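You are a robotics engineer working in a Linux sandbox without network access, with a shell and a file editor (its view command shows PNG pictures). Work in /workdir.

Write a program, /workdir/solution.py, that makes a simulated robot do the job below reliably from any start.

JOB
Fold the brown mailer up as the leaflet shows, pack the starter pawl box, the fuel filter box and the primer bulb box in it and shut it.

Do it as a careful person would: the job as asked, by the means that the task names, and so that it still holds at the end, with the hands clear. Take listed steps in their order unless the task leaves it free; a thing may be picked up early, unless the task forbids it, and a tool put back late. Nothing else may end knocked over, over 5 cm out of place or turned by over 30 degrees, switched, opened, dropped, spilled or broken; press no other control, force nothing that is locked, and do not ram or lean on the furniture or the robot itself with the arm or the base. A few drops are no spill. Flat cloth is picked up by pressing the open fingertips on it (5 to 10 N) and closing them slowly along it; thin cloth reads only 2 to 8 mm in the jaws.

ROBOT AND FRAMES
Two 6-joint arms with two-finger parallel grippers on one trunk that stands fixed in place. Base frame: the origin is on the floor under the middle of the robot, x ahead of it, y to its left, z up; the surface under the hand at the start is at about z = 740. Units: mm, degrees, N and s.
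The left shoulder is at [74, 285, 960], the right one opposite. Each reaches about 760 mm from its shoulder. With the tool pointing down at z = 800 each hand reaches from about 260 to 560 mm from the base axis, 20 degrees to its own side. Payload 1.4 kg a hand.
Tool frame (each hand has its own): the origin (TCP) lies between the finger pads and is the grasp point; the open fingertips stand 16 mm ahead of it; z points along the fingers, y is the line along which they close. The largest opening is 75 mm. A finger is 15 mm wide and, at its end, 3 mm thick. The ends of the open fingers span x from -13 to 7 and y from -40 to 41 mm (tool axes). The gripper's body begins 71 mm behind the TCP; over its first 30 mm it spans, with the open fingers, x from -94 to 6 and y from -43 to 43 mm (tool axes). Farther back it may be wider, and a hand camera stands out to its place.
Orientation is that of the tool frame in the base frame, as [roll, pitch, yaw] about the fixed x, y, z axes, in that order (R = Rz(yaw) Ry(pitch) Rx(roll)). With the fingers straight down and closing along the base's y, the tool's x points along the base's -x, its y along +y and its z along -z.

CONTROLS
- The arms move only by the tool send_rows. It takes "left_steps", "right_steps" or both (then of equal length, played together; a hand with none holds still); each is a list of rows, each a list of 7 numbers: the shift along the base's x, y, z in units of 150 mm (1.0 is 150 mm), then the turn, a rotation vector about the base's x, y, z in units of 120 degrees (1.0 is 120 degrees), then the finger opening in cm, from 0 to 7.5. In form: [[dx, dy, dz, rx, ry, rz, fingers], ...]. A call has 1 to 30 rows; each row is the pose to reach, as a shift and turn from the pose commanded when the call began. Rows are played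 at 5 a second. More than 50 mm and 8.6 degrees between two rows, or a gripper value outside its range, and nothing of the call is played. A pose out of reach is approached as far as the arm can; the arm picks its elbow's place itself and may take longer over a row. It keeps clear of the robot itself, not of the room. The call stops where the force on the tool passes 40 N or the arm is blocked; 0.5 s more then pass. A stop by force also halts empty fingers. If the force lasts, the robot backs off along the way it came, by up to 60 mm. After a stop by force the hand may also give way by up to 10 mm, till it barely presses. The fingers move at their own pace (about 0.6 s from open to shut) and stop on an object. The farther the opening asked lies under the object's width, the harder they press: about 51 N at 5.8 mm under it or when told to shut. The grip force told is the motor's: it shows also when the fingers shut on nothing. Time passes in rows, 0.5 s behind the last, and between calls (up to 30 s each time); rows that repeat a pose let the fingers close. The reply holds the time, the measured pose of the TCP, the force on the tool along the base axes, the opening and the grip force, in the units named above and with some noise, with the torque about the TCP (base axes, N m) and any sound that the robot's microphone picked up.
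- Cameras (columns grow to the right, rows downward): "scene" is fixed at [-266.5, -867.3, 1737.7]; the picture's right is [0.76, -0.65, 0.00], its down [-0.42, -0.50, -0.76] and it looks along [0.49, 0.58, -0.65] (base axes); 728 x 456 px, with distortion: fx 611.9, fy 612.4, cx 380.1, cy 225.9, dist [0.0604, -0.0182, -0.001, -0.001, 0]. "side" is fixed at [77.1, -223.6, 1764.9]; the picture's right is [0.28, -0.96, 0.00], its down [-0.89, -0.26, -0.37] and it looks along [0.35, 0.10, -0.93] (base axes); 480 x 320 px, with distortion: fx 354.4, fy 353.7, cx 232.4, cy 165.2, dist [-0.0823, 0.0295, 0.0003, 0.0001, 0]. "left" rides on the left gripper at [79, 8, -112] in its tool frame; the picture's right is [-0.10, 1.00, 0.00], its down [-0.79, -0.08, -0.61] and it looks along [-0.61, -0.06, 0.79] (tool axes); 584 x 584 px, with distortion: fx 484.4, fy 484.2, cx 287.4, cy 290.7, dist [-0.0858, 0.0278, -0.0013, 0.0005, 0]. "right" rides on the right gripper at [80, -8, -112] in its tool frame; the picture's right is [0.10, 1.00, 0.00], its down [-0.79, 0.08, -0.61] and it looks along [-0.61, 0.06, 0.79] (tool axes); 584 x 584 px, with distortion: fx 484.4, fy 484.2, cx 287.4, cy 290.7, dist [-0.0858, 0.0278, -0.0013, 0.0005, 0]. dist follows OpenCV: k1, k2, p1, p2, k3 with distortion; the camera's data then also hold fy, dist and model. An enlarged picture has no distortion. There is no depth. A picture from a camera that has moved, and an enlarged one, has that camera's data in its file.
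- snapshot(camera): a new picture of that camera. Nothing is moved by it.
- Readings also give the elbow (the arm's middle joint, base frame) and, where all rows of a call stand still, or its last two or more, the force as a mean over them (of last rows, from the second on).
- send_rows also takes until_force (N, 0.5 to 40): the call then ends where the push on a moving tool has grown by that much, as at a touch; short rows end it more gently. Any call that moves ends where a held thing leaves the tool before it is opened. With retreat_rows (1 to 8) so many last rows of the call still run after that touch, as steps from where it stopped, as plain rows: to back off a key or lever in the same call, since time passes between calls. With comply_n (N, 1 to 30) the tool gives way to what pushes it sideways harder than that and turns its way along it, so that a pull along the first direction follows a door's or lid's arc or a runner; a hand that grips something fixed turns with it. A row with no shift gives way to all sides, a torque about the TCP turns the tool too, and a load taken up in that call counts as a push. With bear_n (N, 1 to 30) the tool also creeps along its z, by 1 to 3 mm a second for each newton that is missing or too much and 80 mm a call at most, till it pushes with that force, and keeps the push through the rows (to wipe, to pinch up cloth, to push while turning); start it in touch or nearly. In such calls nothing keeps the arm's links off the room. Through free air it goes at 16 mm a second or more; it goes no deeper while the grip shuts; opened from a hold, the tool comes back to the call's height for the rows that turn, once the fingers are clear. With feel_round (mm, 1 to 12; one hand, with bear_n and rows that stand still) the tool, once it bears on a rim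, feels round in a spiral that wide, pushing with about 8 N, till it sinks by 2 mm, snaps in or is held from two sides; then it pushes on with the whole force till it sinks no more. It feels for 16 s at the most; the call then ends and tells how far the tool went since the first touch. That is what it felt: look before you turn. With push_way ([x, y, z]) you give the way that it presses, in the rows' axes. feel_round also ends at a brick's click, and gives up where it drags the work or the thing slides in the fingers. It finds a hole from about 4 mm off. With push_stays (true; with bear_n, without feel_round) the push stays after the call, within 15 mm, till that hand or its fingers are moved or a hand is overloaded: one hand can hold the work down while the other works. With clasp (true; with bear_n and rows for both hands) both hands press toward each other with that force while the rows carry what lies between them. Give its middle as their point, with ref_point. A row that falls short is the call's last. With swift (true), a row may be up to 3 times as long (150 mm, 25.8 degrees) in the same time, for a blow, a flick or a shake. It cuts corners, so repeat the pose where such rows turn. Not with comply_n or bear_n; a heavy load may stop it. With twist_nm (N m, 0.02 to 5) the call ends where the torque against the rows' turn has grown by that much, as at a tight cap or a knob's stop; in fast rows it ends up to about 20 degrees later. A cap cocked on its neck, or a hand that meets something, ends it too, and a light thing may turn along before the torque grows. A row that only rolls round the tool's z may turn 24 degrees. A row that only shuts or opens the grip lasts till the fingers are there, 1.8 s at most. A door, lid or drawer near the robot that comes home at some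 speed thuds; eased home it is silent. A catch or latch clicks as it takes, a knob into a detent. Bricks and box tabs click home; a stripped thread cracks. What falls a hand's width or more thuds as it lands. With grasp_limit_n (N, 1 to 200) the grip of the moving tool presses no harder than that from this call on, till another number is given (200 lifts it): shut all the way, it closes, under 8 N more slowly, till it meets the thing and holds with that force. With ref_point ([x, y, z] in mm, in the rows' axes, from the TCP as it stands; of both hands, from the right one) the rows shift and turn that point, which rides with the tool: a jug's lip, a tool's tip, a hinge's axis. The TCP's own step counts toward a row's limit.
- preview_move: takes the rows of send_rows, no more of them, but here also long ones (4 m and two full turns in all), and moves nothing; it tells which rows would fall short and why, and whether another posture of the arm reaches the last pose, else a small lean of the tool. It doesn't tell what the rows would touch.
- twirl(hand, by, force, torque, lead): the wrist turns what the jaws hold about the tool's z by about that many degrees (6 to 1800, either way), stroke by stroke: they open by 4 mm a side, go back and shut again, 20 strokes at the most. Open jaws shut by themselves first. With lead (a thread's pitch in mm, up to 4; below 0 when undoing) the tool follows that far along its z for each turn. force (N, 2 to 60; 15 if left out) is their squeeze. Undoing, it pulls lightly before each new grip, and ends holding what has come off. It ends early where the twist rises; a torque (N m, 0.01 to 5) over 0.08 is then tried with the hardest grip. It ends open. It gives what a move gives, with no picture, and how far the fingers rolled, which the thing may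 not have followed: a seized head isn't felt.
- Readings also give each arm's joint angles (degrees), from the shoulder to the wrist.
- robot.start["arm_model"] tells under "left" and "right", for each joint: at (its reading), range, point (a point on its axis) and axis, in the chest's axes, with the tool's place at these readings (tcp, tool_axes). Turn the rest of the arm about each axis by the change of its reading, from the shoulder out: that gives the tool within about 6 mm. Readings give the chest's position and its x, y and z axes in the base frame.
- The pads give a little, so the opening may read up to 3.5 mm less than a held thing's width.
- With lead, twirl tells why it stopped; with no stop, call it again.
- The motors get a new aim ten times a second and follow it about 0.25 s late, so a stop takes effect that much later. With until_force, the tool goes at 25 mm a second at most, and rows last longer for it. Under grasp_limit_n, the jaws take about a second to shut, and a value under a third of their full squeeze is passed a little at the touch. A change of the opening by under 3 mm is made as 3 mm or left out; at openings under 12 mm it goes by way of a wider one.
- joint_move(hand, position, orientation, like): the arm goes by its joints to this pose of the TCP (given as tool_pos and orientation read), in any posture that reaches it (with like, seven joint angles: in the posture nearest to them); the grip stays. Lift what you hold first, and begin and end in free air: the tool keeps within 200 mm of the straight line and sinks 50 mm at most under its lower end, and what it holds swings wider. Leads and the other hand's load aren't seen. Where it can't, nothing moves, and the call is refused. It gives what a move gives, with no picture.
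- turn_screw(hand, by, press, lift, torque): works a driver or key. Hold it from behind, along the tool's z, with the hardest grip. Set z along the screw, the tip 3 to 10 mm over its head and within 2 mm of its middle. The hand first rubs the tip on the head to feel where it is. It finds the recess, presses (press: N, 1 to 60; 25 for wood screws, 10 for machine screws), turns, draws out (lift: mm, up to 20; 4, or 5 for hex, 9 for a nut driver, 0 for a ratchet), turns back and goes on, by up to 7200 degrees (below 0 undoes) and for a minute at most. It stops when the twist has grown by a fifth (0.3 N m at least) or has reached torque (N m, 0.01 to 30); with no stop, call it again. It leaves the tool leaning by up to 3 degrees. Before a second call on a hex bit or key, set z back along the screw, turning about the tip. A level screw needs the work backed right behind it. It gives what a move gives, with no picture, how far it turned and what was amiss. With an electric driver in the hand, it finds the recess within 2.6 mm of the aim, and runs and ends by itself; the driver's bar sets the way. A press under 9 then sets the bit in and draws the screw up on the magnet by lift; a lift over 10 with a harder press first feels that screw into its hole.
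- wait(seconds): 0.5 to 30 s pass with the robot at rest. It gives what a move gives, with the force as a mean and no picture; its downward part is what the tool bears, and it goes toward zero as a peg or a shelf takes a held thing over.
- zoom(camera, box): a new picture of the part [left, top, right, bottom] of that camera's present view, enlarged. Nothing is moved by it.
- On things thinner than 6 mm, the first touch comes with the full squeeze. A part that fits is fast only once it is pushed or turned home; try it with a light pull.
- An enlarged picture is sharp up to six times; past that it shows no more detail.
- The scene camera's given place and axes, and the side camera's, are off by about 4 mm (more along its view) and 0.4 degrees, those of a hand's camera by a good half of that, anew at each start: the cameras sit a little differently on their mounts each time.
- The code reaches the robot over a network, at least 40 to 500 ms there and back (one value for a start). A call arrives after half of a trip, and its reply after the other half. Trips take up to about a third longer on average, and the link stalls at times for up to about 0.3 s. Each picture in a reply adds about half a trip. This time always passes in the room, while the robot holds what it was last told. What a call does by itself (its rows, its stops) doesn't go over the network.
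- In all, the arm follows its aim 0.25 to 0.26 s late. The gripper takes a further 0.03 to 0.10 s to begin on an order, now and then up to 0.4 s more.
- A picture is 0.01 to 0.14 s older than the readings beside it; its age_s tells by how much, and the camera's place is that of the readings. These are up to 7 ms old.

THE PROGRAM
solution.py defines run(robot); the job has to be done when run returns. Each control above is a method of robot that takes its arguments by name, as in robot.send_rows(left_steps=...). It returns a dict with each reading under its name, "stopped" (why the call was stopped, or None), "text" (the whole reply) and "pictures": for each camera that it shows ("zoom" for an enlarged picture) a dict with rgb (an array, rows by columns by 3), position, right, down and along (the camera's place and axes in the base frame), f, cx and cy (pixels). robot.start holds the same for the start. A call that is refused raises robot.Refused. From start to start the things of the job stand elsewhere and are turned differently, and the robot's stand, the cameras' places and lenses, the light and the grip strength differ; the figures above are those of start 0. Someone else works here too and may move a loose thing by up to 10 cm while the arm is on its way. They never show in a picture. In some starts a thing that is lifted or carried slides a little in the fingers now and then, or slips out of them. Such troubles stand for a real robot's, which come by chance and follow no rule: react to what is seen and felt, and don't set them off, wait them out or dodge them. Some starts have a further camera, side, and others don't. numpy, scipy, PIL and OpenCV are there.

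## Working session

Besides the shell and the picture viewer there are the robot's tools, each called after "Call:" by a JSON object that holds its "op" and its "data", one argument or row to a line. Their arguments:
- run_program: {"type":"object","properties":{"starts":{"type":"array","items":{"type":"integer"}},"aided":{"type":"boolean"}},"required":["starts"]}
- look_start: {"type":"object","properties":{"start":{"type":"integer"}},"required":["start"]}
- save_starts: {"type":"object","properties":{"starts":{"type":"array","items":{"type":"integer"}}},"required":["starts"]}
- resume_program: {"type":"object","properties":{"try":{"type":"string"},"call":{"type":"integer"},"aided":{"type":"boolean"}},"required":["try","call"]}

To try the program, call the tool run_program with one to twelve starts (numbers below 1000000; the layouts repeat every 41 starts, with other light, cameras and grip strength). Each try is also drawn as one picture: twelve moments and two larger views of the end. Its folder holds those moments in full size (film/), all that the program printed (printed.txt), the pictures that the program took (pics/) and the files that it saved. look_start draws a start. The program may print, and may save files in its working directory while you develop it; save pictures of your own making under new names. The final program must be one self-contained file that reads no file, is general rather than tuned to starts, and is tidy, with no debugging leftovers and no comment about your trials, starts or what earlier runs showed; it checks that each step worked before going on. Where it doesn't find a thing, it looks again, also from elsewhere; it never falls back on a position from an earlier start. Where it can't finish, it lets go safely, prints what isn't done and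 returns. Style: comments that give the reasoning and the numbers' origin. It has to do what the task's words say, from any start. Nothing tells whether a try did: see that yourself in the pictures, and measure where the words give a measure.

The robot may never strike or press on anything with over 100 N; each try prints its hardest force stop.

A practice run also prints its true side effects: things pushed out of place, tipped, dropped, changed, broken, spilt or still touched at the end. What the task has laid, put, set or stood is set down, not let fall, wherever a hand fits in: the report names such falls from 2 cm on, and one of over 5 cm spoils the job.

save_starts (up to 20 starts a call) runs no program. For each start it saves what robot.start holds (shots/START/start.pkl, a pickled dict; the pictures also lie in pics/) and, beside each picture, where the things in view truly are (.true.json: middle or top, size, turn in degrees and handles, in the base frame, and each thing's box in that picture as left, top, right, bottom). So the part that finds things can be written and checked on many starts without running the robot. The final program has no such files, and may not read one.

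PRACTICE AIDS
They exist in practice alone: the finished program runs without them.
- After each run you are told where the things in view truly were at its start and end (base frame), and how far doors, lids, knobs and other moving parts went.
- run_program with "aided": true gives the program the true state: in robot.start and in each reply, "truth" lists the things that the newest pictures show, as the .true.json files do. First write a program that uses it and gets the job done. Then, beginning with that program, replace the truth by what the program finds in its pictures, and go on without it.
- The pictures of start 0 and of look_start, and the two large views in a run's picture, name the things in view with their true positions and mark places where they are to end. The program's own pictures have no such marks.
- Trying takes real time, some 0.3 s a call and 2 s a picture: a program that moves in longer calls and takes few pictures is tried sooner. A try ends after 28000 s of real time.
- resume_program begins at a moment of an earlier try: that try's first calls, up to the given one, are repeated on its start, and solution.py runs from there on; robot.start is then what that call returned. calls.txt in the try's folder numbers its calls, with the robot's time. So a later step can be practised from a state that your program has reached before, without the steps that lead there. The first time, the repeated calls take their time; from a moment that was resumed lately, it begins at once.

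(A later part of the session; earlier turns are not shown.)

Call:
{"op": "run_program", "data": {
  "starts": [197,198,199,200,201,202,203,204,205,206,207,396]
}}

```text
start 197: the program ran to its end; ended at 969 s after 551 calls; force stops 0; side effects: none; picture: runs/136_start197/film.png
truly, at the start (base frame, mm): brown mailer middle [383.0, 40.0, 741.0], turned 180.0 degrees; starter pawl box middle [286.0, 284.0, 751.0], turned -166.0 degrees; brown mailer inside top [383.0, 36.0, 743.0], turned 180.0 degrees; fuel filter box middle [264.0, 427.0, 752.0], turned -176.0 degrees; primer bulb box middle [368.0, -301.0, 750.0], turned 37.0 degrees; brown mailer back wall middle [382.0, -48.0, 741.0], turned to -0.0 degrees (shut 90.0, open 0.0); brown mailer lid middle [382.0, -134.0, 741.0], turned to -0.0 degrees (shut 90.0, open 0.0); brown mailer right lid wing middle [271.0, -134.0, 741.0], turned to 0.0 degrees (shut 90.0, open 0.0); brown mailer right back ear middle [262.0, -46.0, 741.0], turned to 0.0 degrees (shut 90.0, open 0.0); brown mailer tuck flap middle [381.0, -217.0, 741.0], turned to -0.0 degrees (shut 90.0, open 0.0); brown mailer right outer wall middle [253.0, 41.0, 741.0], turned to -0.0 degrees (shut 90.0, open 0.0); brown mailer right wall top middle [218.0, 41.0, 741.0], turned to -0.0 degrees (shut 90.0, open 0.0); brown mailer left lid wing middle [492.0, -135.0, 741.0], turned to 0.0 degrees (shut 90.0, open 0.0); brown mailer left back ear middle [502.0, -47.0, 741.0], turned to 0.0 degrees (shut 90.0, open 0.0); brown mailer right inner wall middle [183.0, 42.0, 741.0], turned to -0.0 degrees (shut 90.0, open 0.0); brown mailer front wall middle [383.0, 128.0, 741.0], turned to 0.0 degrees (shut 90.0, open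 0.0)
truly, at the end (base frame, mm): brown mailer middle [407.0, -2.0, 741.0], turned -90.0 degrees; starter pawl box middle [416.0, 57.0, 754.0], turned 179.0 degrees; brown mailer inside top [411.0, -2.0, 743.0], turned -90.0 degrees; fuel filter box middle [413.0, 10.0, 755.0], turned 180.0 degrees; primer bulb box middle [413.0, -54.0, 753.0], turned 1.0 degrees; brown mailer left wall top middle [406.0, 93.0, 804.0], turned to 93.7 degrees (shut 90.0, open 0.0); brown mailer right wall top middle [407.0, -97.0, 804.0], turned to 91.1 degrees (shut 90.0, open 0.0); brown mailer left lid wing middle [407.0, 86.0, 779.0], turned to 89.1 degrees (shut 90.0, open 0.0); brown mailer left outer wall middle [406.0, 97.0, 773.0], turned to 89.6 degrees (shut 90.0, open 0.0); brown mailer left front ear middle [374.0, 93.0, 772.0], turned to 89.5 degrees (shut 90.0, open 0.0); brown mailer right lid wing middle [408.0, -89.0, 779.0], turned to 89.0 degrees (shut 90.0, open 0.0); brown mailer right outer wall middle [407.0, -100.0, 773.0], turned to 89.6 degrees (shut 90.0, open 0.0); brown mailer left inner wall middle [406.0, 90.0, 773.0], turned to 85.7 degrees (shut 90.0, open 0.0); brown mailer right front ear middle [375.0, -97.0, 772.0], turned to 89.5 degrees (shut 90.0, open 0.0); brown mailer right inner wall middle [407.0, -93.0, 773.0], turned to 88.2 degrees (shut 90.0, open 0.0); brown mailer left back ear middle [437.0, 93.0, 771.0], turned to 89.5 degrees (shut 90.0, open 0.0)
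truly, parts that move: brown mailer back wall turns from 90 (shut) to 0 (open) degrees: -0 at the start, -0 to 145.5 on the way, 91.1 at the end; brown mailer lid turns from 90 (shut) to 0 (open) degrees: -0 at the start, -16.8 to 91.3 on the way, 91.3 at the end; brown mailer right lid wing turns from 90 (shut) to 0 (open) degrees: 0 at the start, 0 to 166.4 on the way, 89 at the end; brown mailer right back ear turns from 90 (shut) to 0 (open) degrees: 0 at the start, -21.3 to 152.2 on the way, 89.5 at the end; brown mailer tuck flap turns from 90 (shut) to 0 (open) degrees: -0 at the start, -1.4 to 123.9 on the way, 88.3 at the end; brown mailer right outer wall turns from 90 (shut) to 0 (open) degrees: -0 at the start, -0 to 90.4 on the way, 89.6 at the end; brown mailer right wall top turns from 90 (shut) to 0 (open) degrees: -0 at the start, -0 to 94.1 on the way, 91.1 at the end; brown mailer left lid wing turns from 90 (shut) to 0 (open) degrees: 0 at the start, 0 to 165.5 on the way, 89.1 at the end
The mailer is folded, packed and shut.

start 198: the program ran to its end; ended at 1044 s after 605 calls; force stops 1, the hardest at 40 N; side effects: none; picture: runs/136_start198/film.png
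truly, at the start (base frame, mm): brown mailer middle [387.0, -231.0, 741.0], turned -157.0 degrees; starter pawl box middle [478.0, 207.0, 751.0], turned 160.0 degrees; brown mailer inside top [389.0, -234.0, 743.0], turned -157.0 degrees; fuel filter box middle [438.0, 6.0, 752.0], turned -174.0 degrees; primer bulb box middle [528.0, -553.0, 750.0], turned -24.0 degrees; brown mailer right back ear middle [310.0, -357.0, 741.0], turned to 0.0 degrees (shut 90.0, open 0.0); brown mailer right outer wall middle [267.0, -281.0, 741.0], turned to -0.0 degrees (shut 90.0, open 0.0); brown mailer back wall middle [421.0, -312.0, 741.0], turned to -0.0 degrees (shut 90.0, open 0.0); brown mailer right lid wing middle [354.0, -435.0, 741.0], turned to 0.0 degrees (shut 90.0, open 0.0); brown mailer right wall top middle [235.0, -295.0, 741.0], turned to 0.0 degrees (shut 90.0, open 0.0); brown mailer right inner wall middle [204.0, -308.0, 741.0], turned to 0.0 degrees (shut 90.0, open 0.0); brown mailer lid middle [455.0, -391.0, 741.0], turned to -0.0 degrees (shut 90.0, open 0.0); brown mailer right front ear middle [243.0, -198.0, 741.0], turned to -0.0 degrees (shut 90.0, open 0.0); brown mailer front wall middle [353.0, -150.0, 741.0], turned to 0.0 degrees (shut 90.0, open 0.0); brown mailer tuck flap middle [487.0, -468.0, 741.0], turned to -0.0 degrees (shut 90.0, open 0.0); brown mailer left back ear middle [531.0, -264.0, 741.0], turned to 0.0 degrees (shut 90.0, open 0.0)
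truly, at the end (base frame, mm): brown mailer middle [387.0, 0.0, 741.0], turned -89.0 degrees; starter pawl box middle [389.0, 58.0, 754.0], turned -179.0 degrees; brown mailer inside top [391.0, 0.0, 743.0], turned -89.0 degrees; fuel filter box middle [391.0, 12.0, 755.0], turned -179.0 degrees; primer bulb box middle [393.0, -52.0, 753.0], turned 2.0 degrees; brown mailer left wall top middle [385.0, 95.0, 804.0], turned to 93.2 degrees (shut 90.0, open 0.0); brown mailer right wall top middle [389.0, -95.0, 805.0], turned to 89.2 degrees (shut 90.0, open 0.0); brown mailer left lid wing middle [387.0, 87.0, 779.0], turned to 89.0 degrees (shut 90.0, open 0.0); brown mailer left outer wall middle [385.0, 98.0, 773.0], turned to 89.6 degrees (shut 90.0, open 0.0); brown mailer right lid wing middle [390.0, -88.0, 779.0], turned to 89.1 degrees (shut 90.0, open 0.0); brown mailer right outer wall middle [389.0, -99.0, 773.0], turned to 89.6 degrees (shut 90.0, open 0.0); brown mailer left front ear middle [354.0, 94.0, 772.0], turned to 89.5 degrees (shut 90.0, open 0.0); brown mailer right front ear middle [357.0, -96.0, 772.0], turned to 89.5 degrees (shut 90.0, open 0.0); brown mailer left inner wall middle [385.0, 91.0, 773.0], turned to 86.2 degrees (shut 90.0, open 0.0); brown mailer right inner wall middle [389.0, -92.0, 774.0], turned to 90.2 degrees (shut 90.0, open 0.0); brown mailer left back ear middle [416.0, 95.0, 771.0], turned to 89.5 degrees (shut 90.0, open 0.0)
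truly, parts that move: brown mailer right back ear turns from 90 (shut) to 0 (open) degrees: 0 at the start, -19.7 to 150.5 on the way, 89.5 at the end; brown mailer right outer wall turns from 90 (shut) to 0 (open) degrees: -0 at the start, -0 to 90.4 on the way, 89.6 at the end; brown mailer back wall turns from 90 (shut) to 0 (open) degrees: -0 at the start, -0 to 144.8 on the way, 91 at the end; brown mailer right lid wing turns from 90 (shut) to 0 (open) degrees: 0 at the start, 0 to 165.8 on the way, 89.1 at the end; brown mailer right wall top turns from 90 (shut) to 0 (open) degrees: 0 at the start, 0 to 92.2 on the way, 89.2 at the end; brown mailer right inner wall turns from 90 (shut) to 0 (open) degrees: 0 at the start, 0 to 110.8 on the way, 90.2 at the end; brown mailer lid turns from 90 (shut) to 0 (open) degrees: -0 at the start, -15 to 91.4 on the way, 91.4 at the end; brown mailer right front ear turns from 90 (shut) to 0 (open) degrees: -0 at the start, -35.1 to 166.8 on the way, 89.5 at the end
While raising the front and back walls: a move was stopped: stopped in row 3 (left hand): the force on the tool passed its limit at 40 N (the readings are from after the stop); the commanded pose is now the measured one.
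The mailer is folded, packed and shut.

start 199: the program ran to its end; ended at 1111 s after 565 calls; force stops 0; side effects: none; picture: runs/136_start199/film.png
truly, at the start (base frame, mm): brown mailer middle [455.0, -55.0, 741.0], turned 43.0 degrees; starter pawl box middle [334.0, 322.0, 751.0], turned -176.0 degrees; brown mailer inside top [452.0, -52.0, 743.0], turned 43.0 degrees; fuel filter box middle [499.0, 217.0, 752.0], turned 121.0 degrees; primer bulb box middle [430.0, -298.0, 750.0], turned 42.0 degrees; brown mailer right lid wing middle [415.0, 148.0, 741.0], turned to 0.0 degrees (shut 90.0, open 0.0); brown mailer tuck flap middle [279.0, 132.0, 741.0], turned to -0.0 degrees (shut 90.0, open 0.0); brown mailer lid middle [335.0, 72.0, 741.0], turned to -0.0 degrees (shut 90.0, open 0.0); brown mailer right back ear middle [483.0, 90.0, 741.0], turned to 0.0 degrees (shut 90.0, open 0.0); brown mailer left wall top middle [335.0, -168.0, 741.0], turned to 0.0 degrees (shut 90.0, open 0.0); brown mailer left inner wall middle [310.0, -191.0, 741.0], turned to 0.0 degrees (shut 90.0, open 0.0); brown mailer left outer wall middle [360.0, -144.0, 741.0], turned to -0.0 degrees (shut 90.0, open 0.0); brown mailer left back ear middle [308.0, -74.0, 741.0], turned to 0.0 degrees (shut 90.0, open 0.0); brown mailer back wall middle [394.0, 9.0, 741.0], turned to -0.0 degrees (shut 90.0, open 0.0); brown mailer left front ear middle [427.0, -200.0, 741.0], turned to -0.0 degrees (shut 90.0, open 0.0); brown mailer left lid wing middle [255.0, -3.0, 741.0], turned to 0.0 degrees (shut 90.0, open 0.0)
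truly, at the end (base frame, mm): brown mailer middle [404.0, -11.0, 741.0], turned -91.0 degrees; starter pawl box middle [413.0, 48.0, 754.0], turned 178.0 degrees; brown mailer inside top [408.0, -11.0, 743.0], turned -91.0 degrees; fuel filter box middle [410.0, -1.0, 755.0], turned 179.0 degrees; brown mailer right wall top middle [402.0, -106.0, 804.0], turned to 93.5 degrees (shut 90.0, open 0.0); brown mailer left wall top middle [405.0, 84.0, 804.0], turned to 93.6 degrees (shut 90.0, open 0.0); brown mailer right lid wing middle [403.0, -98.0, 779.0], turned to 89.0 degrees (shut 90.0, open 0.0); brown mailer right outer wall middle [402.0, -109.0, 773.0], turned to 89.6 degrees (shut 90.0, open 0.0); brown mailer right front ear middle [371.0, -105.0, 772.0], turned to 89.5 degrees (shut 90.0, open 0.0); brown mailer right inner wall middle [402.0, -102.0, 773.0], turned to 85.9 degrees (shut 90.0, open 0.0); brown mailer left outer wall middle [405.0, 88.0, 773.0], turned to 89.6 degrees (shut 90.0, open 0.0); brown mailer left lid wing middle [406.0, 77.0, 779.0], turned to 89.0 degrees (shut 90.0, open 0.0); brown mailer left front ear middle [373.0, 85.0, 772.0], turned to 89.5 degrees (shut 90.0, open 0.0); brown mailer left inner wall middle [405.0, 81.0, 773.0], turned to 85.7 degrees (shut 90.0, open 0.0); brown mailer left back ear middle [436.0, 84.0, 771.0], turned to 89.5 degrees (shut 90.0, open 0.0); brown mailer lid middle [404.0, -11.0, 802.0], turned to 91.3 degrees (shut 90.0, open 0.0)
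truly, parts that move: brown mailer right lid wing turns from 90 (shut) to 0 (open) degrees: 0 at the start, -0.3 to 166.6 on the way, 89 at the end; brown mailer tuck flap turns from 90 (shut) to 0 (open) degrees: -0 at the start, -1.4 to 122.8 on the way, 88.3 at the end; brown mailer lid turns from 90 (shut) to 0 (open) degrees: -0 at the start, -16.2 to 91.3 on the way, 91.3 at the end; brown mailer right back ear turns from 90 (shut) to 0 (open) degrees: 0 at the start, -17.3 to 148.6 on the way, 89.5 at the end; brown mailer left wall top turns from 90 (shut) to 0 (open) degrees: 0 at the start, 0 to 99.2 on the way, 93.6 at the end; brown mailer left inner wall turns from 90 (shut) to 0 (open) degrees: 0 at the start, 0 to 107.4 on the way, 85.7 at the end; brown mailer left outer wall turns from 90 (shut) to 0 (open) degrees: -0 at the start, -0 to 90.4 on the way, 89.6 at the end; brown mailer left back ear turns from 90 (shut) to 0 (open) degrees: 0 at the start, -17.3 to 154.6 on the way, 89.5 at the end
The mailer is folded, packed and shut.

start 200: the program ran to its end; ended at 1011 s after 568 calls; force stops 0; side effects: none; picture: runs/136_start200/film.png
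truly, at the start (base frame, mm): brown mailer middle [574.0, -230.0, 741.0], turned 124.0 degrees; starter pawl box middle [302.0, -42.0, 751.0], turned -76.0 degrees; brown mailer inside top [571.0, -232.0, 743.0], turned 124.0 degrees; fuel filter box middle [381.0, 2.0, 752.0], turned -24.0 degrees; primer bulb box middle [413.0, -520.0, 750.0], turned -156.0 degrees; brown mailer right lid wing middle [367.0, -238.0, 741.0], turned to 0.0 degrees (shut 90.0, open 0.0); brown mailer tuck flap middle [361.0, -375.0, 741.0], turned to -0.0 degrees (shut 90.0, open 0.0); brown mailer lid middle [430.0, -328.0, 741.0], turned to -0.0 degrees (shut 90.0, open 0.0); brown mailer right back ear middle [435.0, -180.0, 741.0], turned to 0.0 degrees (shut 90.0, open 0.0); brown mailer back wall middle [501.0, -280.0, 741.0], turned to -0.0 degrees (shut 90.0, open 0.0); brown mailer right inner wall middle [462.0, -66.0, 741.0], turned to 0.0 degrees (shut 90.0, open 0.0); brown mailer left lid wing middle [491.0, -420.0, 741.0], turned to 0.0 degrees (shut 90.0, open 0.0); brown mailer right wall top middle [481.0, -94.0, 741.0], turned to 0.0 degrees (shut 90.0, open 0.0); brown mailer right outer wall middle [501.0, -123.0, 741.0], turned to -0.0 degrees (shut 90.0, open 0.0); brown mailer left back ear middle [570.0, -378.0, 741.0], turned to 0.0 degrees (shut 90.0, open 0.0); brown mailer right front ear middle [578.0, -82.0, 741.0], turned to -0.0 degrees (shut 90.0, open 0.0)
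truly, at the end (base frame, mm): brown mailer middle [390.0, 7.0, 741.0], turned -92.0 degrees; starter pawl box middle [399.0, 57.0, 754.0], turned 176.0 degrees; brown mailer inside top [394.0, 7.0, 743.0], turned -92.0 degrees; fuel filter box middle [400.0, 14.0, 755.0], turned -2.0 degrees; primer bulb box middle [395.0, -47.0, 753.0], turned 178.0 degrees; brown mailer left wall top middle [393.0, 102.0, 804.0], turned to 93.6 degrees (shut 90.0, open 0.0); brown mailer right wall top middle [387.0, -88.0, 804.0], turned to 93.6 degrees (shut 90.0, open 0.0); brown mailer left lid wing middle [394.0, 94.0, 779.0], turned to 89.0 degrees (shut 90.0, open 0.0); brown mailer left outer wall middle [393.0, 105.0, 773.0], turned to 89.6 degrees (shut 90.0, open 0.0); brown mailer left front ear middle [361.0, 103.0, 772.0], turned to 89.5 degrees (shut 90.0, open 0.0); brown mailer right lid wing middle [389.0, -81.0, 779.0], turned to 89.0 degrees (shut 90.0, open 0.0); brown mailer right outer wall middle [387.0, -92.0, 773.0], turned to 89.6 degrees (shut 90.0, open 0.0); brown mailer left inner wall middle [393.0, 98.0, 773.0], turned to 85.7 degrees (shut 90.0, open 0.0); brown mailer right front ear middle [356.0, -87.0, 772.0], turned to 89.5 degrees (shut 90.0, open 0.0); brown mailer right inner wall middle [387.0, -85.0, 773.0], turned to 85.8 degrees (shut 90.0, open 0.0); brown mailer left back ear middle [424.0, 101.0, 771.0], turned to 89.5 degrees (shut 90.0, open 0.0)
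truly, parts that move: brown mailer right lid wing turns from 90 (shut) to 0 (open) degrees: 0 at the start, 0 to 166.9 on the way, 89 at the end; brown mailer tuck flap turns from 90 (shut) to 0 (open) degrees: -0 at the start, -1.4 to 124.8 on the way, 88.3 at the end; brown mailer lid turns from 90 (shut) to 0 (open) degrees: -0 at the start, -14.9 to 91.3 on the way, 91.3 at the end; brown mailer right back ear turns from 90 (shut) to 0 (open) degrees: 0 at the start, -24.3 to 153.3 on the way, 89.5 at the end; brown mailer back wall turns from 90 (shut) to 0 (open) degrees: -0 at the start, -0 to 146.5 on the way, 91.1 at the end; brown mailer right inner wall turns from 90 (shut) to 0 (open) degrees: 0 at the start, 0 to 110.1 on the way, 85.8 at the end; brown mailer left lid wing turns from 90 (shut) to 0 (open) degrees: 0 at the start, -1.3 to 166 on the way, 89 at the end; brown mailer right wall top turns from 90 (shut) to 0 (open) degrees: 0 at the start, -0.1 to 97.7 on the way, 93.6 at the end
The mailer is folded, packed and shut.

start 201: the program ran to its end; ended at 1040 s after 521 calls; force stops 0; side effects: none; picture: runs/136_start201/film.png
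truly, at the start (base frame, mm): brown mailer middle [415.0, 88.0, 741.0], turned 168.0 degrees; starter pawl box middle [408.0, 346.0, 751.0], turned 59.0 degrees; brown mailer inside top [415.0, 84.0, 743.0], turned 168.0 degrees; fuel filter box middle [494.0, 351.0, 752.0], turned -135.0 degrees; primer bulb box middle [283.0, -284.0, 750.0], turned 5.0 degrees; brown mailer right front ear middle [317.0, 198.0, 741.0], turned to -0.0 degrees (shut 90.0, open 0.0); brown mailer right outer wall middle [288.0, 116.0, 741.0], turned to -0.0 degrees (shut 90.0, open 0.0); brown mailer right wall top middle [254.0, 123.0, 741.0], turned to -0.0 degrees (shut 90.0, open 0.0); brown mailer right lid wing middle [270.0, -59.0, 741.0], turned to 0.0 degrees (shut 90.0, open 0.0); brown mailer right inner wall middle [221.0, 130.0, 741.0], turned to -0.0 degrees (shut 90.0, open 0.0); brown mailer front wall middle [434.0, 174.0, 741.0], turned to 0.0 degrees (shut 90.0, open 0.0); brown mailer right back ear middle [280.0, 29.0, 741.0], turned to 0.0 degrees (shut 90.0, open 0.0); brown mailer lid middle [378.0, -82.0, 741.0], turned to -0.0 degrees (shut 90.0, open 0.0); brown mailer tuck flap middle [361.0, -163.0, 741.0], turned to -0.0 degrees (shut 90.0, open 0.0); brown mailer back wall middle [397.0, 2.0, 741.0], turned to -0.0 degrees (shut 90.0, open 0.0); brown mailer left lid wing middle [486.0, -106.0, 741.0], turned to 0.0 degrees (shut 90.0, open 0.0)
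truly, at the end (base frame, mm): brown mailer middle [372.0, -1.0, 741.0], turned -90.0 degrees; fuel filter box middle [382.0, 10.0, 755.0], turned 179.0 degrees; primer bulb box middle [379.0, -54.0, 753.0], turned 0.0 degrees; brown mailer right wall top middle [372.0, -96.0, 805.0], turned to 87.1 degrees (shut 90.0, open 0.0); brown mailer left wall top middle [372.0, 94.0, 804.0], turned to 93.4 degrees (shut 90.0, open 0.0); brown mailer right lid wing middle [374.0, -88.0, 779.0], turned to 89.1 degrees (shut 90.0, open 0.0); brown mailer right outer wall middle [372.0, -99.0, 773.0], turned to 89.6 degrees (shut 90.0, open 0.0); brown mailer left lid wing middle [374.0, 87.0, 779.0], turned to 89.0 degrees (shut 90.0, open 0.0); brown mailer left outer wall middle [372.0, 98.0, 773.0], turned to 89.6 degrees (shut 90.0, open 0.0); brown mailer right inner wall middle [372.0, -92.0, 774.0], turned to 92.3 degrees (shut 90.0, open 0.0); brown mailer right front ear middle [341.0, -96.0, 772.0], turned to 89.5 degrees (shut 90.0, open 0.0); brown mailer left front ear middle [341.0, 94.0, 772.0], turned to 89.5 degrees (shut 90.0, open 0.0); brown mailer left inner wall middle [372.0, 91.0, 773.0], turned to 85.9 degrees (shut 90.0, open 0.0); brown mailer right back ear middle [403.0, -96.0, 771.0], turned to 89.5 degrees (shut 90.0, open 0.0); brown mailer left back ear middle [403.0, 94.0, 771.0], turned to 89.5 degrees (shut 90.0, open 0.0); brown mailer lid middle [373.0, -1.0, 802.0], turned to 91.5 degrees (shut 90.0, open 0.0)
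truly, parts that move: brown mailer right front ear turns from 90 (shut) to 0 (open) degrees: -0 at the start, -29.2 to 169 on the way, 89.5 at the end; brown mailer right outer wall turns from 90 (shut) to 0 (open) degrees: -0 at the start, -0 to 90.4 on the way, 89.6 at the end; brown mailer right wall top turns from 90 (shut) to 0 (open) degrees: -0 at the start, -0 to 95.4 on the way, 87.1 at the end; brown mailer right lid wing turns from 90 (shut) to 0 (open) degrees: 0 at the start, 0 to 168.7 on the way, 89.1 at the end; brown mailer right inner wall turns from 90 (shut) to 0 (open) degrees: -0 at the start, -0 to 112 on the way, 92.3 at the end; brown mailer front wall turns from 90 (shut) to 0 (open) degrees: 0 at the start, 0 to 148.8 on the way, 89.4 at the end; brown mailer right back ear turns from 90 (shut) to 0 (open) degrees: 0 at the start, -23.3 to 153.2 on the way, 89.5 at the end; brown mailer lid turns from 90 (shut) to 0 (open) degrees: -0 at the start, -16.1 to 91.5 on the way, 91.5 at the end
The mailer is folded, packed and shut.

start 202: the program ran to its end; ended at 1100 s after 529 calls; force stops 0; side effects: none; picture: runs/136_start202/film.png
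truly, at the start (base frame, mm): brown mailer middle [481.0, -24.0, 741.0], turned -34.0 degrees; starter pawl box middle [279.0, 226.0, 751.0], turned 58.0 degrees; brown mailer inside top [484.0, -21.0, 743.0], turned -34.0 degrees; fuel filter box middle [426.0, 301.0, 752.0], turned 15.0 degrees; primer bulb box middle [459.0, -461.0, 750.0], turned -35.0 degrees; brown mailer left inner wall middle [317.0, 89.0, 741.0], turned to 0.0 degrees (shut 90.0, open 0.0); brown mailer left wall top middle [345.0, 69.0, 741.0], turned to 0.0 degrees (shut 90.0, open 0.0); brown mailer left outer wall middle [374.0, 49.0, 741.0], turned to -0.0 degrees (shut 90.0, open 0.0); brown mailer front wall middle [432.0, -96.0, 741.0], turned to 0.0 degrees (shut 90.0, open 0.0); brown mailer left back ear middle [431.0, 115.0, 741.0], turned to 0.0 degrees (shut 90.0, open 0.0); brown mailer left front ear middle [333.0, -28.0, 741.0], turned to -0.0 degrees (shut 90.0, open 0.0); brown mailer right front ear middle [531.0, -163.0, 741.0], turned to -0.0 degrees (shut 90.0, open 0.0); brown mailer left lid wing middle [489.0, 182.0, 741.0], turned to 0.0 degrees (shut 90.0, open 0.0); brown mailer back wall middle [531.0, 49.0, 741.0], turned to -0.0 degrees (shut 90.0, open 0.0); brown mailer right outer wall middle [588.0, -98.0, 741.0], turned to -0.0 degrees (shut 90.0, open 0.0); brown mailer right wall top middle [617.0, -117.0, 741.0], turned to 0.0 degrees (shut 90.0, open 0.0)
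truly, at the end (base frame, mm): brown mailer middle [390.0, -1.0, 741.0], turned -90.0 degrees; starter pawl box middle [399.0, 58.0, 754.0], turned 179.0 degrees; brown mailer inside top [394.0, -1.0, 743.0], turned -90.0 degrees; primer bulb box middle [398.0, -54.0, 753.0], turned 0.0 degrees; brown mailer right wall top middle [390.0, -96.0, 805.0], turned to 89.4 degrees (shut 90.0, open 0.0); brown mailer left wall top middle [391.0, 94.0, 804.0], turned to 92.4 degrees (shut 90.0, open 0.0); brown mailer right lid wing middle [391.0, -89.0, 779.0], turned to 89.1 degrees (shut 90.0, open 0.0); brown mailer left lid wing middle [392.0, 86.0, 779.0], turned to 89.0 degrees (shut 90.0, open 0.0); brown mailer left outer wall middle [391.0, 97.0, 773.0], turned to 89.6 degrees (shut 90.0, open 0.0); brown mailer right outer wall middle [390.0, -100.0, 773.0], turned to 89.6 degrees (shut 90.0, open 0.0); brown mailer left front ear middle [359.0, 94.0, 772.0], turned to 89.5 degrees (shut 90.0, open 0.0); brown mailer right inner wall middle [390.0, -93.0, 774.0], turned to 89.9 degrees (shut 90.0, open 0.0); brown mailer left inner wall middle [391.0, 90.0, 773.0], turned to 86.9 degrees (shut 90.0, open 0.0); brown mailer right back ear middle [421.0, -96.0, 771.0], turned to 89.5 degrees (shut 90.0, open 0.0); brown mailer left back ear middle [422.0, 94.0, 771.0], turned to 89.5 degrees (shut 90.0, open 0.0); brown mailer lid middle [391.0, -1.0, 802.0], turned to 91.5 degrees (shut 90.0, open 0.0)
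truly, parts that move: brown mailer left inner wall turns from 90 (shut) to 0 (open) degrees: 0 at the start, 0 to 108.1 on the way, 86.9 at the end; brown mailer left wall top turns from 90 (shut) to 0 (open) degrees: 0 at the start, 0 to 99.3 on the way, 92.4 at the end; brown mailer left outer wall turns from 90 (shut) to 0 (open) degrees: -0 at the start, -0 to 90.4 on the way, 89.6 at the end; brown mailer front wall turns from 90 (shut) to 0 (open) degrees: 0 at the start, -0.1 to 147.8 on the way, 89.4 at the end; brown mailer left back ear turns from 90 (shut) to 0 (open) degrees: 0 at the start, -20.8 to 152.5 on the way, 89.5 at the end; brown mailer left front ear turns from 90 (shut) to 0 (open) degrees: -0 at the start, -27.4 to 164.9 on the way, 89.5 at the end; brown mailer right front ear turns from 90 (shut) to 0 (open) degrees: -0 at the start, -27.4 to 168 on the way, 89.5 at the end; brown mailer left lid wing turns from 90 (shut) to 0 (open) degrees: 0 at the start, 0 to 166.8 on the way, 89 at the end
The mailer is folded, packed and shut.

start 203: the program ran to its end; ended at 997 s after 555 calls; force stops 0; side effects: none; picture: runs/136_start203/film.png
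truly, at the start (base frame, mm): brown mailer middle [449.0, -110.0, 741.0], turned -109.0 degrees; starter pawl box middle [357.0, 165.0, 751.0], turned -156.0 degrees; brown mailer inside top [453.0, -112.0, 743.0], turned -109.0 degrees; fuel filter box middle [463.0, 164.0, 752.0], turned -1.0 degrees; primer bulb box middle [389.0, -489.0, 750.0], turned -87.0 degrees; brown mailer right front ear middle [328.0, -195.0, 741.0], turned to -0.0 degrees (shut 90.0, open 0.0); brown mailer right wall top middle [395.0, -266.0, 741.0], turned to 0.0 degrees (shut 90.0, open 0.0); brown mailer right outer wall middle [406.0, -233.0, 741.0], turned to -0.0 degrees (shut 90.0, open 0.0); brown mailer right inner wall middle [384.0, -299.0, 741.0], turned to 0.0 degrees (shut 90.0, open 0.0); brown mailer left front ear middle [407.0, 31.0, 741.0], turned to -0.0 degrees (shut 90.0, open 0.0); brown mailer front wall middle [366.0, -82.0, 741.0], turned to 0.0 degrees (shut 90.0, open 0.0); brown mailer right back ear middle [491.0, -252.0, 742.0], turned to 0.0 degrees (shut 90.0, open 0.0); brown mailer left outer wall middle [492.0, 12.0, 741.0], turned to -0.0 degrees (shut 90.0, open 0.0); brown mailer left wall top middle [503.0, 45.0, 741.0], turned to 0.0 degrees (shut 90.0, open 0.0); brown mailer left inner wall middle [515.0, 78.0, 741.0], turned to 0.0 degrees (shut 90.0, open 0.0); brown mailer back wall middle [532.0, -139.0, 742.0], turned to -0.0 degrees (shut 90.0, open 0.0)
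truly, at the end (base frame, mm): brown mailer middle [394.0, -21.0, 741.0], turned -93.0 degrees; starter pawl box middle [404.0, 38.0, 754.0], turned 176.0 degrees; brown mailer inside top [398.0, -21.0, 743.0], turned -93.0 degrees; fuel filter box middle [397.0, -10.0, 755.0], turned -4.0 degrees; primer bulb box middle [401.0, -75.0, 753.0], turned -2.0 degrees; brown mailer right wall top middle [389.0, -116.0, 805.0], turned to 77.8 degrees (shut 90.0, open 0.0); brown mailer left wall top middle [399.0, 74.0, 804.0], turned to 91.3 degrees (shut 90.0, open 0.0); brown mailer right lid wing middle [391.0, -109.0, 779.0], turned to 89.1 degrees (shut 90.0, open 0.0); brown mailer right outer wall middle [389.0, -120.0, 773.0], turned to 89.7 degrees (shut 90.0, open 0.0); brown mailer right inner wall middle [390.0, -112.0, 775.0], turned to 101.4 degrees (shut 90.0, open 0.0); brown mailer right front ear middle [358.0, -115.0, 772.0], turned to 89.5 degrees (shut 90.0, open 0.0); brown mailer right back ear middle [420.0, -118.0, 771.0], turned to 89.5 degrees (shut 90.0, open 0.0); brown mailer left outer wall middle [399.0, 77.0, 773.0], turned to 89.6 degrees (shut 90.0, open 0.0); brown mailer left lid wing middle [399.0, 66.0, 779.0], turned to 89.0 degrees (shut 90.0, open 0.0); brown mailer left front ear middle [367.0, 75.0, 772.0], turned to 89.5 degrees (shut 90.0, open 0.0); brown mailer left inner wall middle [399.0, 70.0, 773.0], turned to 88.1 degrees (shut 90.0, open 0.0)
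truly, parts that move: brown mailer right front ear turns from 90 (shut) to 0 (open) degrees: -0 at the start, -31.3 to 166.2 on the way, 89.5 at the end; brown mailer right wall top turns from 90 (shut) to 0 (open) degrees: 0 at the start, 0 to 94.4 on the way, 77.8 at the end; brown mailer right outer wall turns from 90 (shut) to 0 (open) degrees: -0 at the start, -0 to 90.4 on the way, 89.7 at the end; brown mailer right inner wall turns from 90 (shut) to 0 (open) degrees: 0 at the start, 0 to 112.1 on the way, 101.4 at the end; brown mailer left front ear turns from 90 (shut) to 0 (open) degrees: -0 at the start, -31.3 to 171.5 on the way, 89.5 at the end; brown mailer front wall turns from 90 (shut) to 0 (open) degrees: 0 at the start, 0 to 149.2 on the way, 89.2 at the end; brown mailer right back ear turns from 90 (shut) to 0 (open) degrees: 0 at the start, -20.1 to 152.6 on the way, 89.5 at the end; brown mailer left outer wall turns from 90 (shut) to 0 (open) degrees: -0 at the start, -0 to 90.4 on the way, 89.6 at the end
The mailer is folded, packed and shut.

start 204: the program ran to its end; ended at 1088 s after 614 calls; force stops 1, the hardest at 40 N; side effects: none; picture: runs/136_start204/film.png
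truly, at the start (base frame, mm): brown mailer middle [418.0, -72.0, 741.0], turned -96.0 degrees; starter pawl box middle [644.0, 188.0, 751.0], turned 179.0 degrees; brown mailer inside top [421.0, -72.0, 743.0], turned -96.0 degrees; fuel filter box middle [636.0, 109.0, 752.0], turned -157.0 degrees; primer bulb box middle [460.0, -409.0, 750.0], turned -140.0 degrees; brown mailer left front ear middle [344.0, 57.0, 741.0], turned to -0.0 degrees (shut 90.0, open 0.0); brown mailer left wall top middle [435.0, 92.0, 741.0], turned to 0.0 degrees (shut 90.0, open 0.0); brown mailer left inner wall middle [439.0, 126.0, 741.0], turned to 0.0 degrees (shut 90.0, open 0.0); brown mailer left outer wall middle [431.0, 58.0, 741.0], turned to -0.0 degrees (shut 90.0, open 0.0); brown mailer right front ear middle [319.0, -182.0, 741.0], turned to -0.0 degrees (shut 90.0, open 0.0); brown mailer front wall middle [330.0, -62.0, 741.0], turned to 0.0 degrees (shut 90.0, open 0.0); brown mailer right outer wall middle [404.0, -201.0, 741.0], turned to -0.0 degrees (shut 90.0, open 0.0); brown mailer right wall top middle [400.0, -236.0, 741.0], turned to 0.0 degrees (shut 90.0, open 0.0); brown mailer right inner wall middle [396.0, -270.0, 741.0], turned to 0.0 degrees (shut 90.0, open 0.0); brown mailer left back ear middle [516.0, 38.0, 741.0], turned to 0.0 degrees (shut 90.0, open 0.0); brown mailer right back ear middle [491.0, -200.0, 741.0], turned to 0.0 degrees (shut 90.0, open 0.0)
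truly, at the end (base frame, mm): brown mailer middle [381.0, -5.0, 741.0], turned -91.0 degrees; starter pawl box middle [391.0, 52.0, 754.0], turned 179.0 degrees; brown mailer inside top [385.0, -5.0, 743.0], turned -91.0 degrees; fuel filter box middle [391.0, 4.0, 755.0], turned 179.0 degrees; primer bulb box middle [392.0, -58.0, 753.0], turned 180.0 degrees; brown mailer left wall top middle [382.0, 91.0, 804.0], turned to 92.3 degrees (shut 90.0, open 0.0); brown mailer right wall top middle [380.0, -100.0, 804.0], turned to 92.9 degrees (shut 90.0, open 0.0); brown mailer left lid wing middle [383.0, 83.0, 779.0], turned to 89.0 degrees (shut 90.0, open 0.0); brown mailer left outer wall middle [382.0, 94.0, 773.0], turned to 89.6 degrees (shut 90.0, open 0.0); brown mailer left front ear middle [350.0, 91.0, 772.0], turned to 89.5 degrees (shut 90.0, open 0.0); brown mailer left inner wall middle [382.0, 87.0, 773.0], turned to 87.0 degrees (shut 90.0, open 0.0); brown mailer right lid wing middle [381.0, -92.0, 779.0], turned to 89.0 degrees (shut 90.0, open 0.0); brown mailer right outer wall middle [380.0, -103.0, 773.0], turned to 89.6 degrees (shut 90.0, open 0.0); brown mailer left back ear middle [413.0, 90.0, 771.0], turned to 89.5 degrees (shut 90.0, open 0.0); brown mailer right front ear middle [348.0, -99.0, 772.0], turned to 89.5 degrees (shut 90.0, open 0.0); brown mailer right inner wall middle [380.0, -96.0, 773.0], turned to 86.5 degrees (shut 90.0, open 0.0)
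truly, parts that move: brown mailer left front ear turns from 90 (shut) to 0 (open) degrees: -0 at the start, -31.1 to 168.1 on the way, 89.5 at the end; brown mailer left wall top turns from 90 (shut) to 0 (open) degrees: 0 at the start, 0 to 99.2 on the way, 92.3 at the end; brown mailer left inner wall turns from 90 (shut) to 0 (open) degrees: 0 at the start, 0 to 107.8 on the way, 87 at the end; brown mailer left outer wall turns from 90 (shut) to 0 (open) degrees: -0 at the start, -0 to 90.4 on the way, 89.6 at the end; brown mailer right front ear turns from 90 (shut) to 0 (open) degrees: -0 at the start, -31.1 to 167.1 on the way, 89.5 at the end; brown mailer front wall turns from 90 (shut) to 0 (open) degrees: 0 at the start, 0 to 149.2 on the way, 89.4 at the end; brown mailer right outer wall turns from 90 (shut) to 0 (open) degrees: -0 at the start, -0.3 to 90.4 on the way, 89.6 at the end; brown mailer right wall top turns from 90 (shut) to 0 (open) degrees: 0 at the start, 0 to 98.2 on the way, 92.9 at the end
While raising the front and back walls: a move was stopped: stopped in row 6 (right hand): the force on the tool passed its limit at 40 N (the readings are from after the stop); the commanded pose is now the measured one.
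The mailer is folded, packed and shut.

start 205: the program ran to its end; ended at 1054 s after 535 calls; force stops 0; side effects: none; picture: runs/136_start205/film.png
truly, at the start (base frame, mm): brown mailer middle [355.0, -188.0, 741.0], turned -112.0 degrees; starter pawl box middle [293.0, 105.0, 751.0], turned -110.0 degrees; brown mailer inside top [359.0, -190.0, 743.0], turned -112.0 degrees; fuel filter box middle [525.0, 61.0, 752.0], turned 7.0 degrees; primer bulb box middle [555.0, -469.0, 750.0], turned -143.0 degrees; brown mailer left front ear middle [319.0, -45.0, 741.0], turned to -0.0 degrees (shut 90.0, open 0.0); brown mailer front wall middle [274.0, -156.0, 741.0], turned to 0.0 degrees (shut 90.0, open 0.0); brown mailer left outer wall middle [403.0, -68.0, 741.0], turned to -0.0 degrees (shut 90.0, open 0.0); brown mailer left wall top middle [416.0, -35.0, 741.0], turned to 0.0 degrees (shut 90.0, open 0.0); brown mailer left inner wall middle [429.0, -3.0, 741.0], turned to 0.0 degrees (shut 90.0, open 0.0); brown mailer right outer wall middle [308.0, -309.0, 741.0], turned to -0.0 degrees (shut 90.0, open 0.0); brown mailer right front ear middle [231.0, -268.0, 741.0], turned to -0.0 degrees (shut 90.0, open 0.0); brown mailer right wall top middle [295.0, -342.0, 741.0], turned to 0.0 degrees (shut 90.0, open 0.0); brown mailer right back ear middle [392.0, -332.0, 741.0], turned to 0.0 degrees (shut 90.0, open 0.0); brown mailer back wall middle [437.0, -221.0, 741.0], turned to -0.0 degrees (shut 90.0, open 0.0); brown mailer right inner wall middle [282.0, -374.0, 741.0], turned to 0.0 degrees (shut 90.0, open 0.0)
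truly, at the end (base frame, mm): brown mailer middle [365.0, -2.0, 741.0], turned -91.0 degrees; starter pawl box middle [376.0, 57.0, 754.0], turned -1.0 degrees; brown mailer inside top [369.0, -2.0, 743.0], turned -91.0 degrees; fuel filter box middle [371.0, 8.0, 755.0], turned -2.0 degrees; primer bulb box middle [373.0, -55.0, 753.0], turned 178.0 degrees; brown mailer left wall top middle [367.0, 94.0, 805.0], turned to 89.4 degrees (shut 90.0, open 0.0); brown mailer right wall top middle [363.0, -97.0, 804.0], turned to 93.2 degrees (shut 90.0, open 0.0); brown mailer left lid wing middle [368.0, 86.0, 779.0], turned to 89.1 degrees (shut 90.0, open 0.0); brown mailer left outer wall middle [367.0, 97.0, 773.0], turned to 89.6 degrees (shut 90.0, open 0.0); brown mailer right lid wing middle [364.0, -89.0, 779.0], turned to 89.0 degrees (shut 90.0, open 0.0); brown mailer right outer wall middle [363.0, -100.0, 773.0], turned to 89.6 degrees (shut 90.0, open 0.0); brown mailer left front ear middle [335.0, 94.0, 772.0], turned to 89.5 degrees (shut 90.0, open 0.0); brown mailer left inner wall middle [367.0, 90.0, 774.0], turned to 89.9 degrees (shut 90.0, open 0.0); brown mailer right inner wall middle [363.0, -93.0, 773.0], turned to 86.1 degrees (shut 90.0, open 0.0); brown mailer left back ear middle [398.0, 93.0, 771.0], turned to 89.5 degrees (shut 90.0, open 0.0); brown mailer right back ear middle [394.0, -97.0, 771.0], turned to 89.5 degrees (shut 90.0, open 0.0)
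truly, parts that move: brown mailer left front ear turns from 90 (shut) to 0 (open) degrees: -0 at the start, -35.5 to 168.7 on the way, 89.5 at the end; brown mailer front wall turns from 90 (shut) to 0 (open) degrees: 0 at the start, 0 to 150.4 on the way, 89.4 at the end; brown mailer left outer wall turns from 90 (shut) to 0 (open) degrees: -0 at the start, -0 to 90.4 on the way, 89.6 at the end; brown mailer left wall top turns from 90 (shut) to 0 (open) degrees: 0 at the start, 0 to 99.3 on the way, 89.4 at the end; brown mailer left inner wall turns from 90 (shut) to 0 (open) degrees: 0 at the start, 0 to 107 on the way, 89.9 at the end; brown mailer right outer wall turns from 90 (shut) to 0 (open) degrees: -0 at the start, -0 to 90.4 on the way, 89.6 at the end; brown mailer right front ear turns from 90 (shut) to 0 (open) degrees: -0 at the start, -35.5 to 166.6 on the way, 89.5 at the end; brown mailer right wall top turns from 90 (shut) to 0 (open) degrees: 0 at the start, 0 to 98.2 on the way, 93.2 at the end
The mailer is folded, packed and shut.

start 206: the program ran to its end; ended at 1027 s after 538 calls; force stops 0; side effects: none; picture: runs/136_start206/film.png
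truly, at the start (base frame, mm): brown mailer middle [434.0, -120.0, 741.0], turned -112.0 degrees; starter pawl box middle [461.0, 239.0, 751.0], turned -129.0 degrees; brown mailer inside top [438.0, -122.0, 743.0], turned -112.0 degrees; fuel filter box middle [360.0, 203.0, 752.0], turned -105.0 degrees; primer bulb box middle [481.0, -471.0, 750.0], turned 18.0 degrees; brown mailer right front ear middle [309.0, -200.0, 741.0], turned to -0.0 degrees (shut 90.0, open 0.0); brown mailer front wall middle [353.0, -88.0, 741.0], turned to 0.0 degrees (shut 90.0, open 0.0); brown mailer right outer wall middle [386.0, -241.0, 741.0], turned to -0.0 degrees (shut 90.0, open 0.0); brown mailer right wall top middle [373.0, -273.0, 741.0], turned to 0.0 degrees (shut 90.0, open 0.0); brown mailer left front ear middle [398.0, 23.0, 741.0], turned to -0.0 degrees (shut 90.0, open 0.0); brown mailer right inner wall middle [361.0, -305.0, 741.0], turned to 0.0 degrees (shut 90.0, open 0.0); brown mailer right back ear middle [470.0, -264.0, 741.0], turned to 0.0 degrees (shut 90.0, open 0.0); brown mailer back wall middle [516.0, -153.0, 741.0], turned to -0.0 degrees (shut 90.0, open 0.0); brown mailer left outer wall middle [482.0, 1.0, 741.0], turned to -0.0 degrees (shut 90.0, open 0.0); brown mailer left wall top middle [495.0, 33.0, 741.0], turned to 0.0 degrees (shut 90.0, open 0.0); brown mailer left inner wall middle [508.0, 65.0, 741.0], turned to 0.0 degrees (shut 90.0, open 0.0)
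truly, at the end (base frame, mm): brown mailer middle [376.0, -2.0, 741.0], turned -88.0 degrees; starter pawl box middle [381.0, 57.0, 754.0], turned -179.0 degrees; brown mailer inside top [380.0, -2.0, 743.0], turned -88.0 degrees; fuel filter box middle [382.0, 9.0, 755.0], turned 2.0 degrees; primer bulb box middle [383.0, -56.0, 753.0], turned 2.0 degrees; brown mailer right wall top middle [379.0, -97.0, 804.0], turned to 93.1 degrees (shut 90.0, open 0.0); brown mailer left wall top middle [374.0, 93.0, 804.0], turned to 92.9 degrees (shut 90.0, open 0.0); brown mailer right lid wing middle [380.0, -90.0, 779.0], turned to 89.0 degrees (shut 90.0, open 0.0); brown mailer right outer wall middle [379.0, -101.0, 773.0], turned to 89.6 degrees (shut 90.0, open 0.0); brown mailer left lid wing middle [375.0, 85.0, 779.0], turned to 89.0 degrees (shut 90.0, open 0.0); brown mailer left outer wall middle [374.0, 96.0, 773.0], turned to 89.6 degrees (shut 90.0, open 0.0); brown mailer left front ear middle [342.0, 92.0, 772.0], turned to 89.5 degrees (shut 90.0, open 0.0); brown mailer right inner wall middle [379.0, -94.0, 773.0], turned to 86.2 degrees (shut 90.0, open 0.0); brown mailer left inner wall middle [374.0, 89.0, 773.0], turned to 86.5 degrees (shut 90.0, open 0.0); brown mailer left back ear middle [405.0, 94.0, 771.0], turned to 89.5 degrees (shut 90.0, open 0.0); brown mailer right back ear middle [410.0, -97.0, 771.0], turned to 89.5 degrees (shut 90.0, open 0.0)
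truly, parts that move: brown mailer right front ear turns from 90 (shut) to 0 (open) degrees: -0 at the start, -33.9 to 168.5 on the way, 89.5 at the end; brown mailer front wall turns from 90 (shut) to 0 (open) degrees: 0 at the start, 0 to 149.9 on the way, 89.4 at the end; brown mailer right outer wall turns from 90 (shut) to 0 (open) degrees: -0 at the start, -0.5 to 90.4 on the way, 89.6 at the end; brown mailer right wall top turns from 90 (shut) to 0 (open) degrees: 0 at the start, 0 to 96.4 on the way, 93.1 at the end; brown mailer left front ear turns from 90 (shut) to 0 (open) degrees: -0 at the start, -33.9 to 168.4 on the way, 89.5 at the end; brown mailer right inner wall turns from 90 (shut) to 0 (open) degrees: 0 at the start, 0 to 109.6 on the way, 86.2 at the end; brown mailer right back ear turns from 90 (shut) to 0 (open) degrees: 0 at the start, -23.6 to 149.8 on the way, 89.5 at the end; brown mailer back wall turns from 90 (shut) to 0 (open) degrees: -0 at the start, -0 to 146.3 on the way, 90.9 at the end
The mailer is folded, packed and shut.

start 207: the program ran to its end; ended at 1128 s after 545 calls; force stops 0; side effects: none; picture: runs/136_start207/film.png
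truly, at the start (base frame, mm): brown mailer middle [376.0, -56.0, 741.0], turned 164.0 degrees; starter pawl box middle [261.0, 216.0, 751.0], turned 105.0 degrees; brown mailer inside top [375.0, -60.0, 743.0], turned 164.0 degrees; fuel filter box middle [390.0, 234.0, 752.0], turned -103.0 degrees; primer bulb box middle [212.0, -384.0, 750.0], turned -133.0 degrees; brown mailer right front ear middle [285.0, 60.0, 741.0], turned to -0.0 degrees (shut 90.0, open 0.0); brown mailer front wall middle [400.0, 28.0, 741.0], turned to 0.0 degrees (shut 90.0, open 0.0); brown mailer right outer wall middle [251.0, -20.0, 741.0], turned to -0.0 degrees (shut 90.0, open 0.0); brown mailer right wall top middle [217.0, -11.0, 741.0], turned to 0.0 degrees (shut 90.0, open 0.0); brown mailer right inner wall middle [185.0, -1.0, 741.0], turned to 0.0 degrees (shut 90.0, open 0.0); brown mailer right back ear middle [237.0, -106.0, 741.0], turned to 0.0 degrees (shut 90.0, open 0.0); brown mailer right lid wing middle [222.0, -194.0, 741.0], turned to 0.0 degrees (shut 90.0, open 0.0); brown mailer back wall middle [352.0, -141.0, 741.0], turned to -0.0 degrees (shut 90.0, open 0.0); brown mailer left front ear middle [515.0, -6.0, 741.0], turned to -0.0 degrees (shut 90.0, open 0.0); brown mailer lid middle [328.0, -224.0, 741.0], turned to -0.0 degrees (shut 90.0, open 0.0); brown mailer left outer wall middle [501.0, -92.0, 741.0], turned to -0.0 degrees (shut 90.0, open 0.0)
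truly, at the end (base frame, mm): brown mailer middle [385.0, -6.0, 741.0], turned -90.0 degrees; starter pawl box middle [396.0, 51.0, 754.0], turned -180.0 degrees; primer bulb box middle [396.0, -60.0, 753.0], turned -179.0 degrees; brown mailer right wall top middle [386.0, -101.0, 804.0], turned to 93.1 degrees (shut 90.0, open 0.0); brown mailer left wall top middle [385.0, 89.0, 805.0], turned to 89.8 degrees (shut 90.0, open 0.0); brown mailer right lid wing middle [387.0, -93.0, 779.0], turned to 90.3 degrees (shut 90.0, open 0.0); brown mailer right outer wall middle [386.0, -105.0, 773.0], turned to 89.6 degrees (shut 90.0, open 0.0); brown mailer left lid wing middle [386.0, 81.0, 779.0], turned to 90.1 degrees (shut 90.0, open 0.0); brown mailer left outer wall middle [385.0, 92.0, 773.0], turned to 89.6 degrees (shut 90.0, open 0.0); brown mailer right inner wall middle [386.0, -97.0, 773.0], turned to 86.3 degrees (shut 90.0, open 0.0); brown mailer left front ear middle [353.0, 89.0, 772.0], turned to 89.5 degrees (shut 90.0, open 0.0); brown mailer left inner wall middle [385.0, 85.0, 774.0], turned to 89.5 degrees (shut 90.0, open 0.0); brown mailer right back ear middle [417.0, -101.0, 771.0], turned to 89.5 degrees (shut 90.0, open 0.0); brown mailer left back ear middle [416.0, 89.0, 771.0], turned to 89.5 degrees (shut 90.0, open 0.0); brown mailer lid middle [386.0, -6.0, 802.0], turned to 91.5 degrees (shut 90.0, open 0.0); brown mailer front wall middle [329.0, -6.0, 773.0], turned to 89.4 degrees (shut 90.0, open 0.0)
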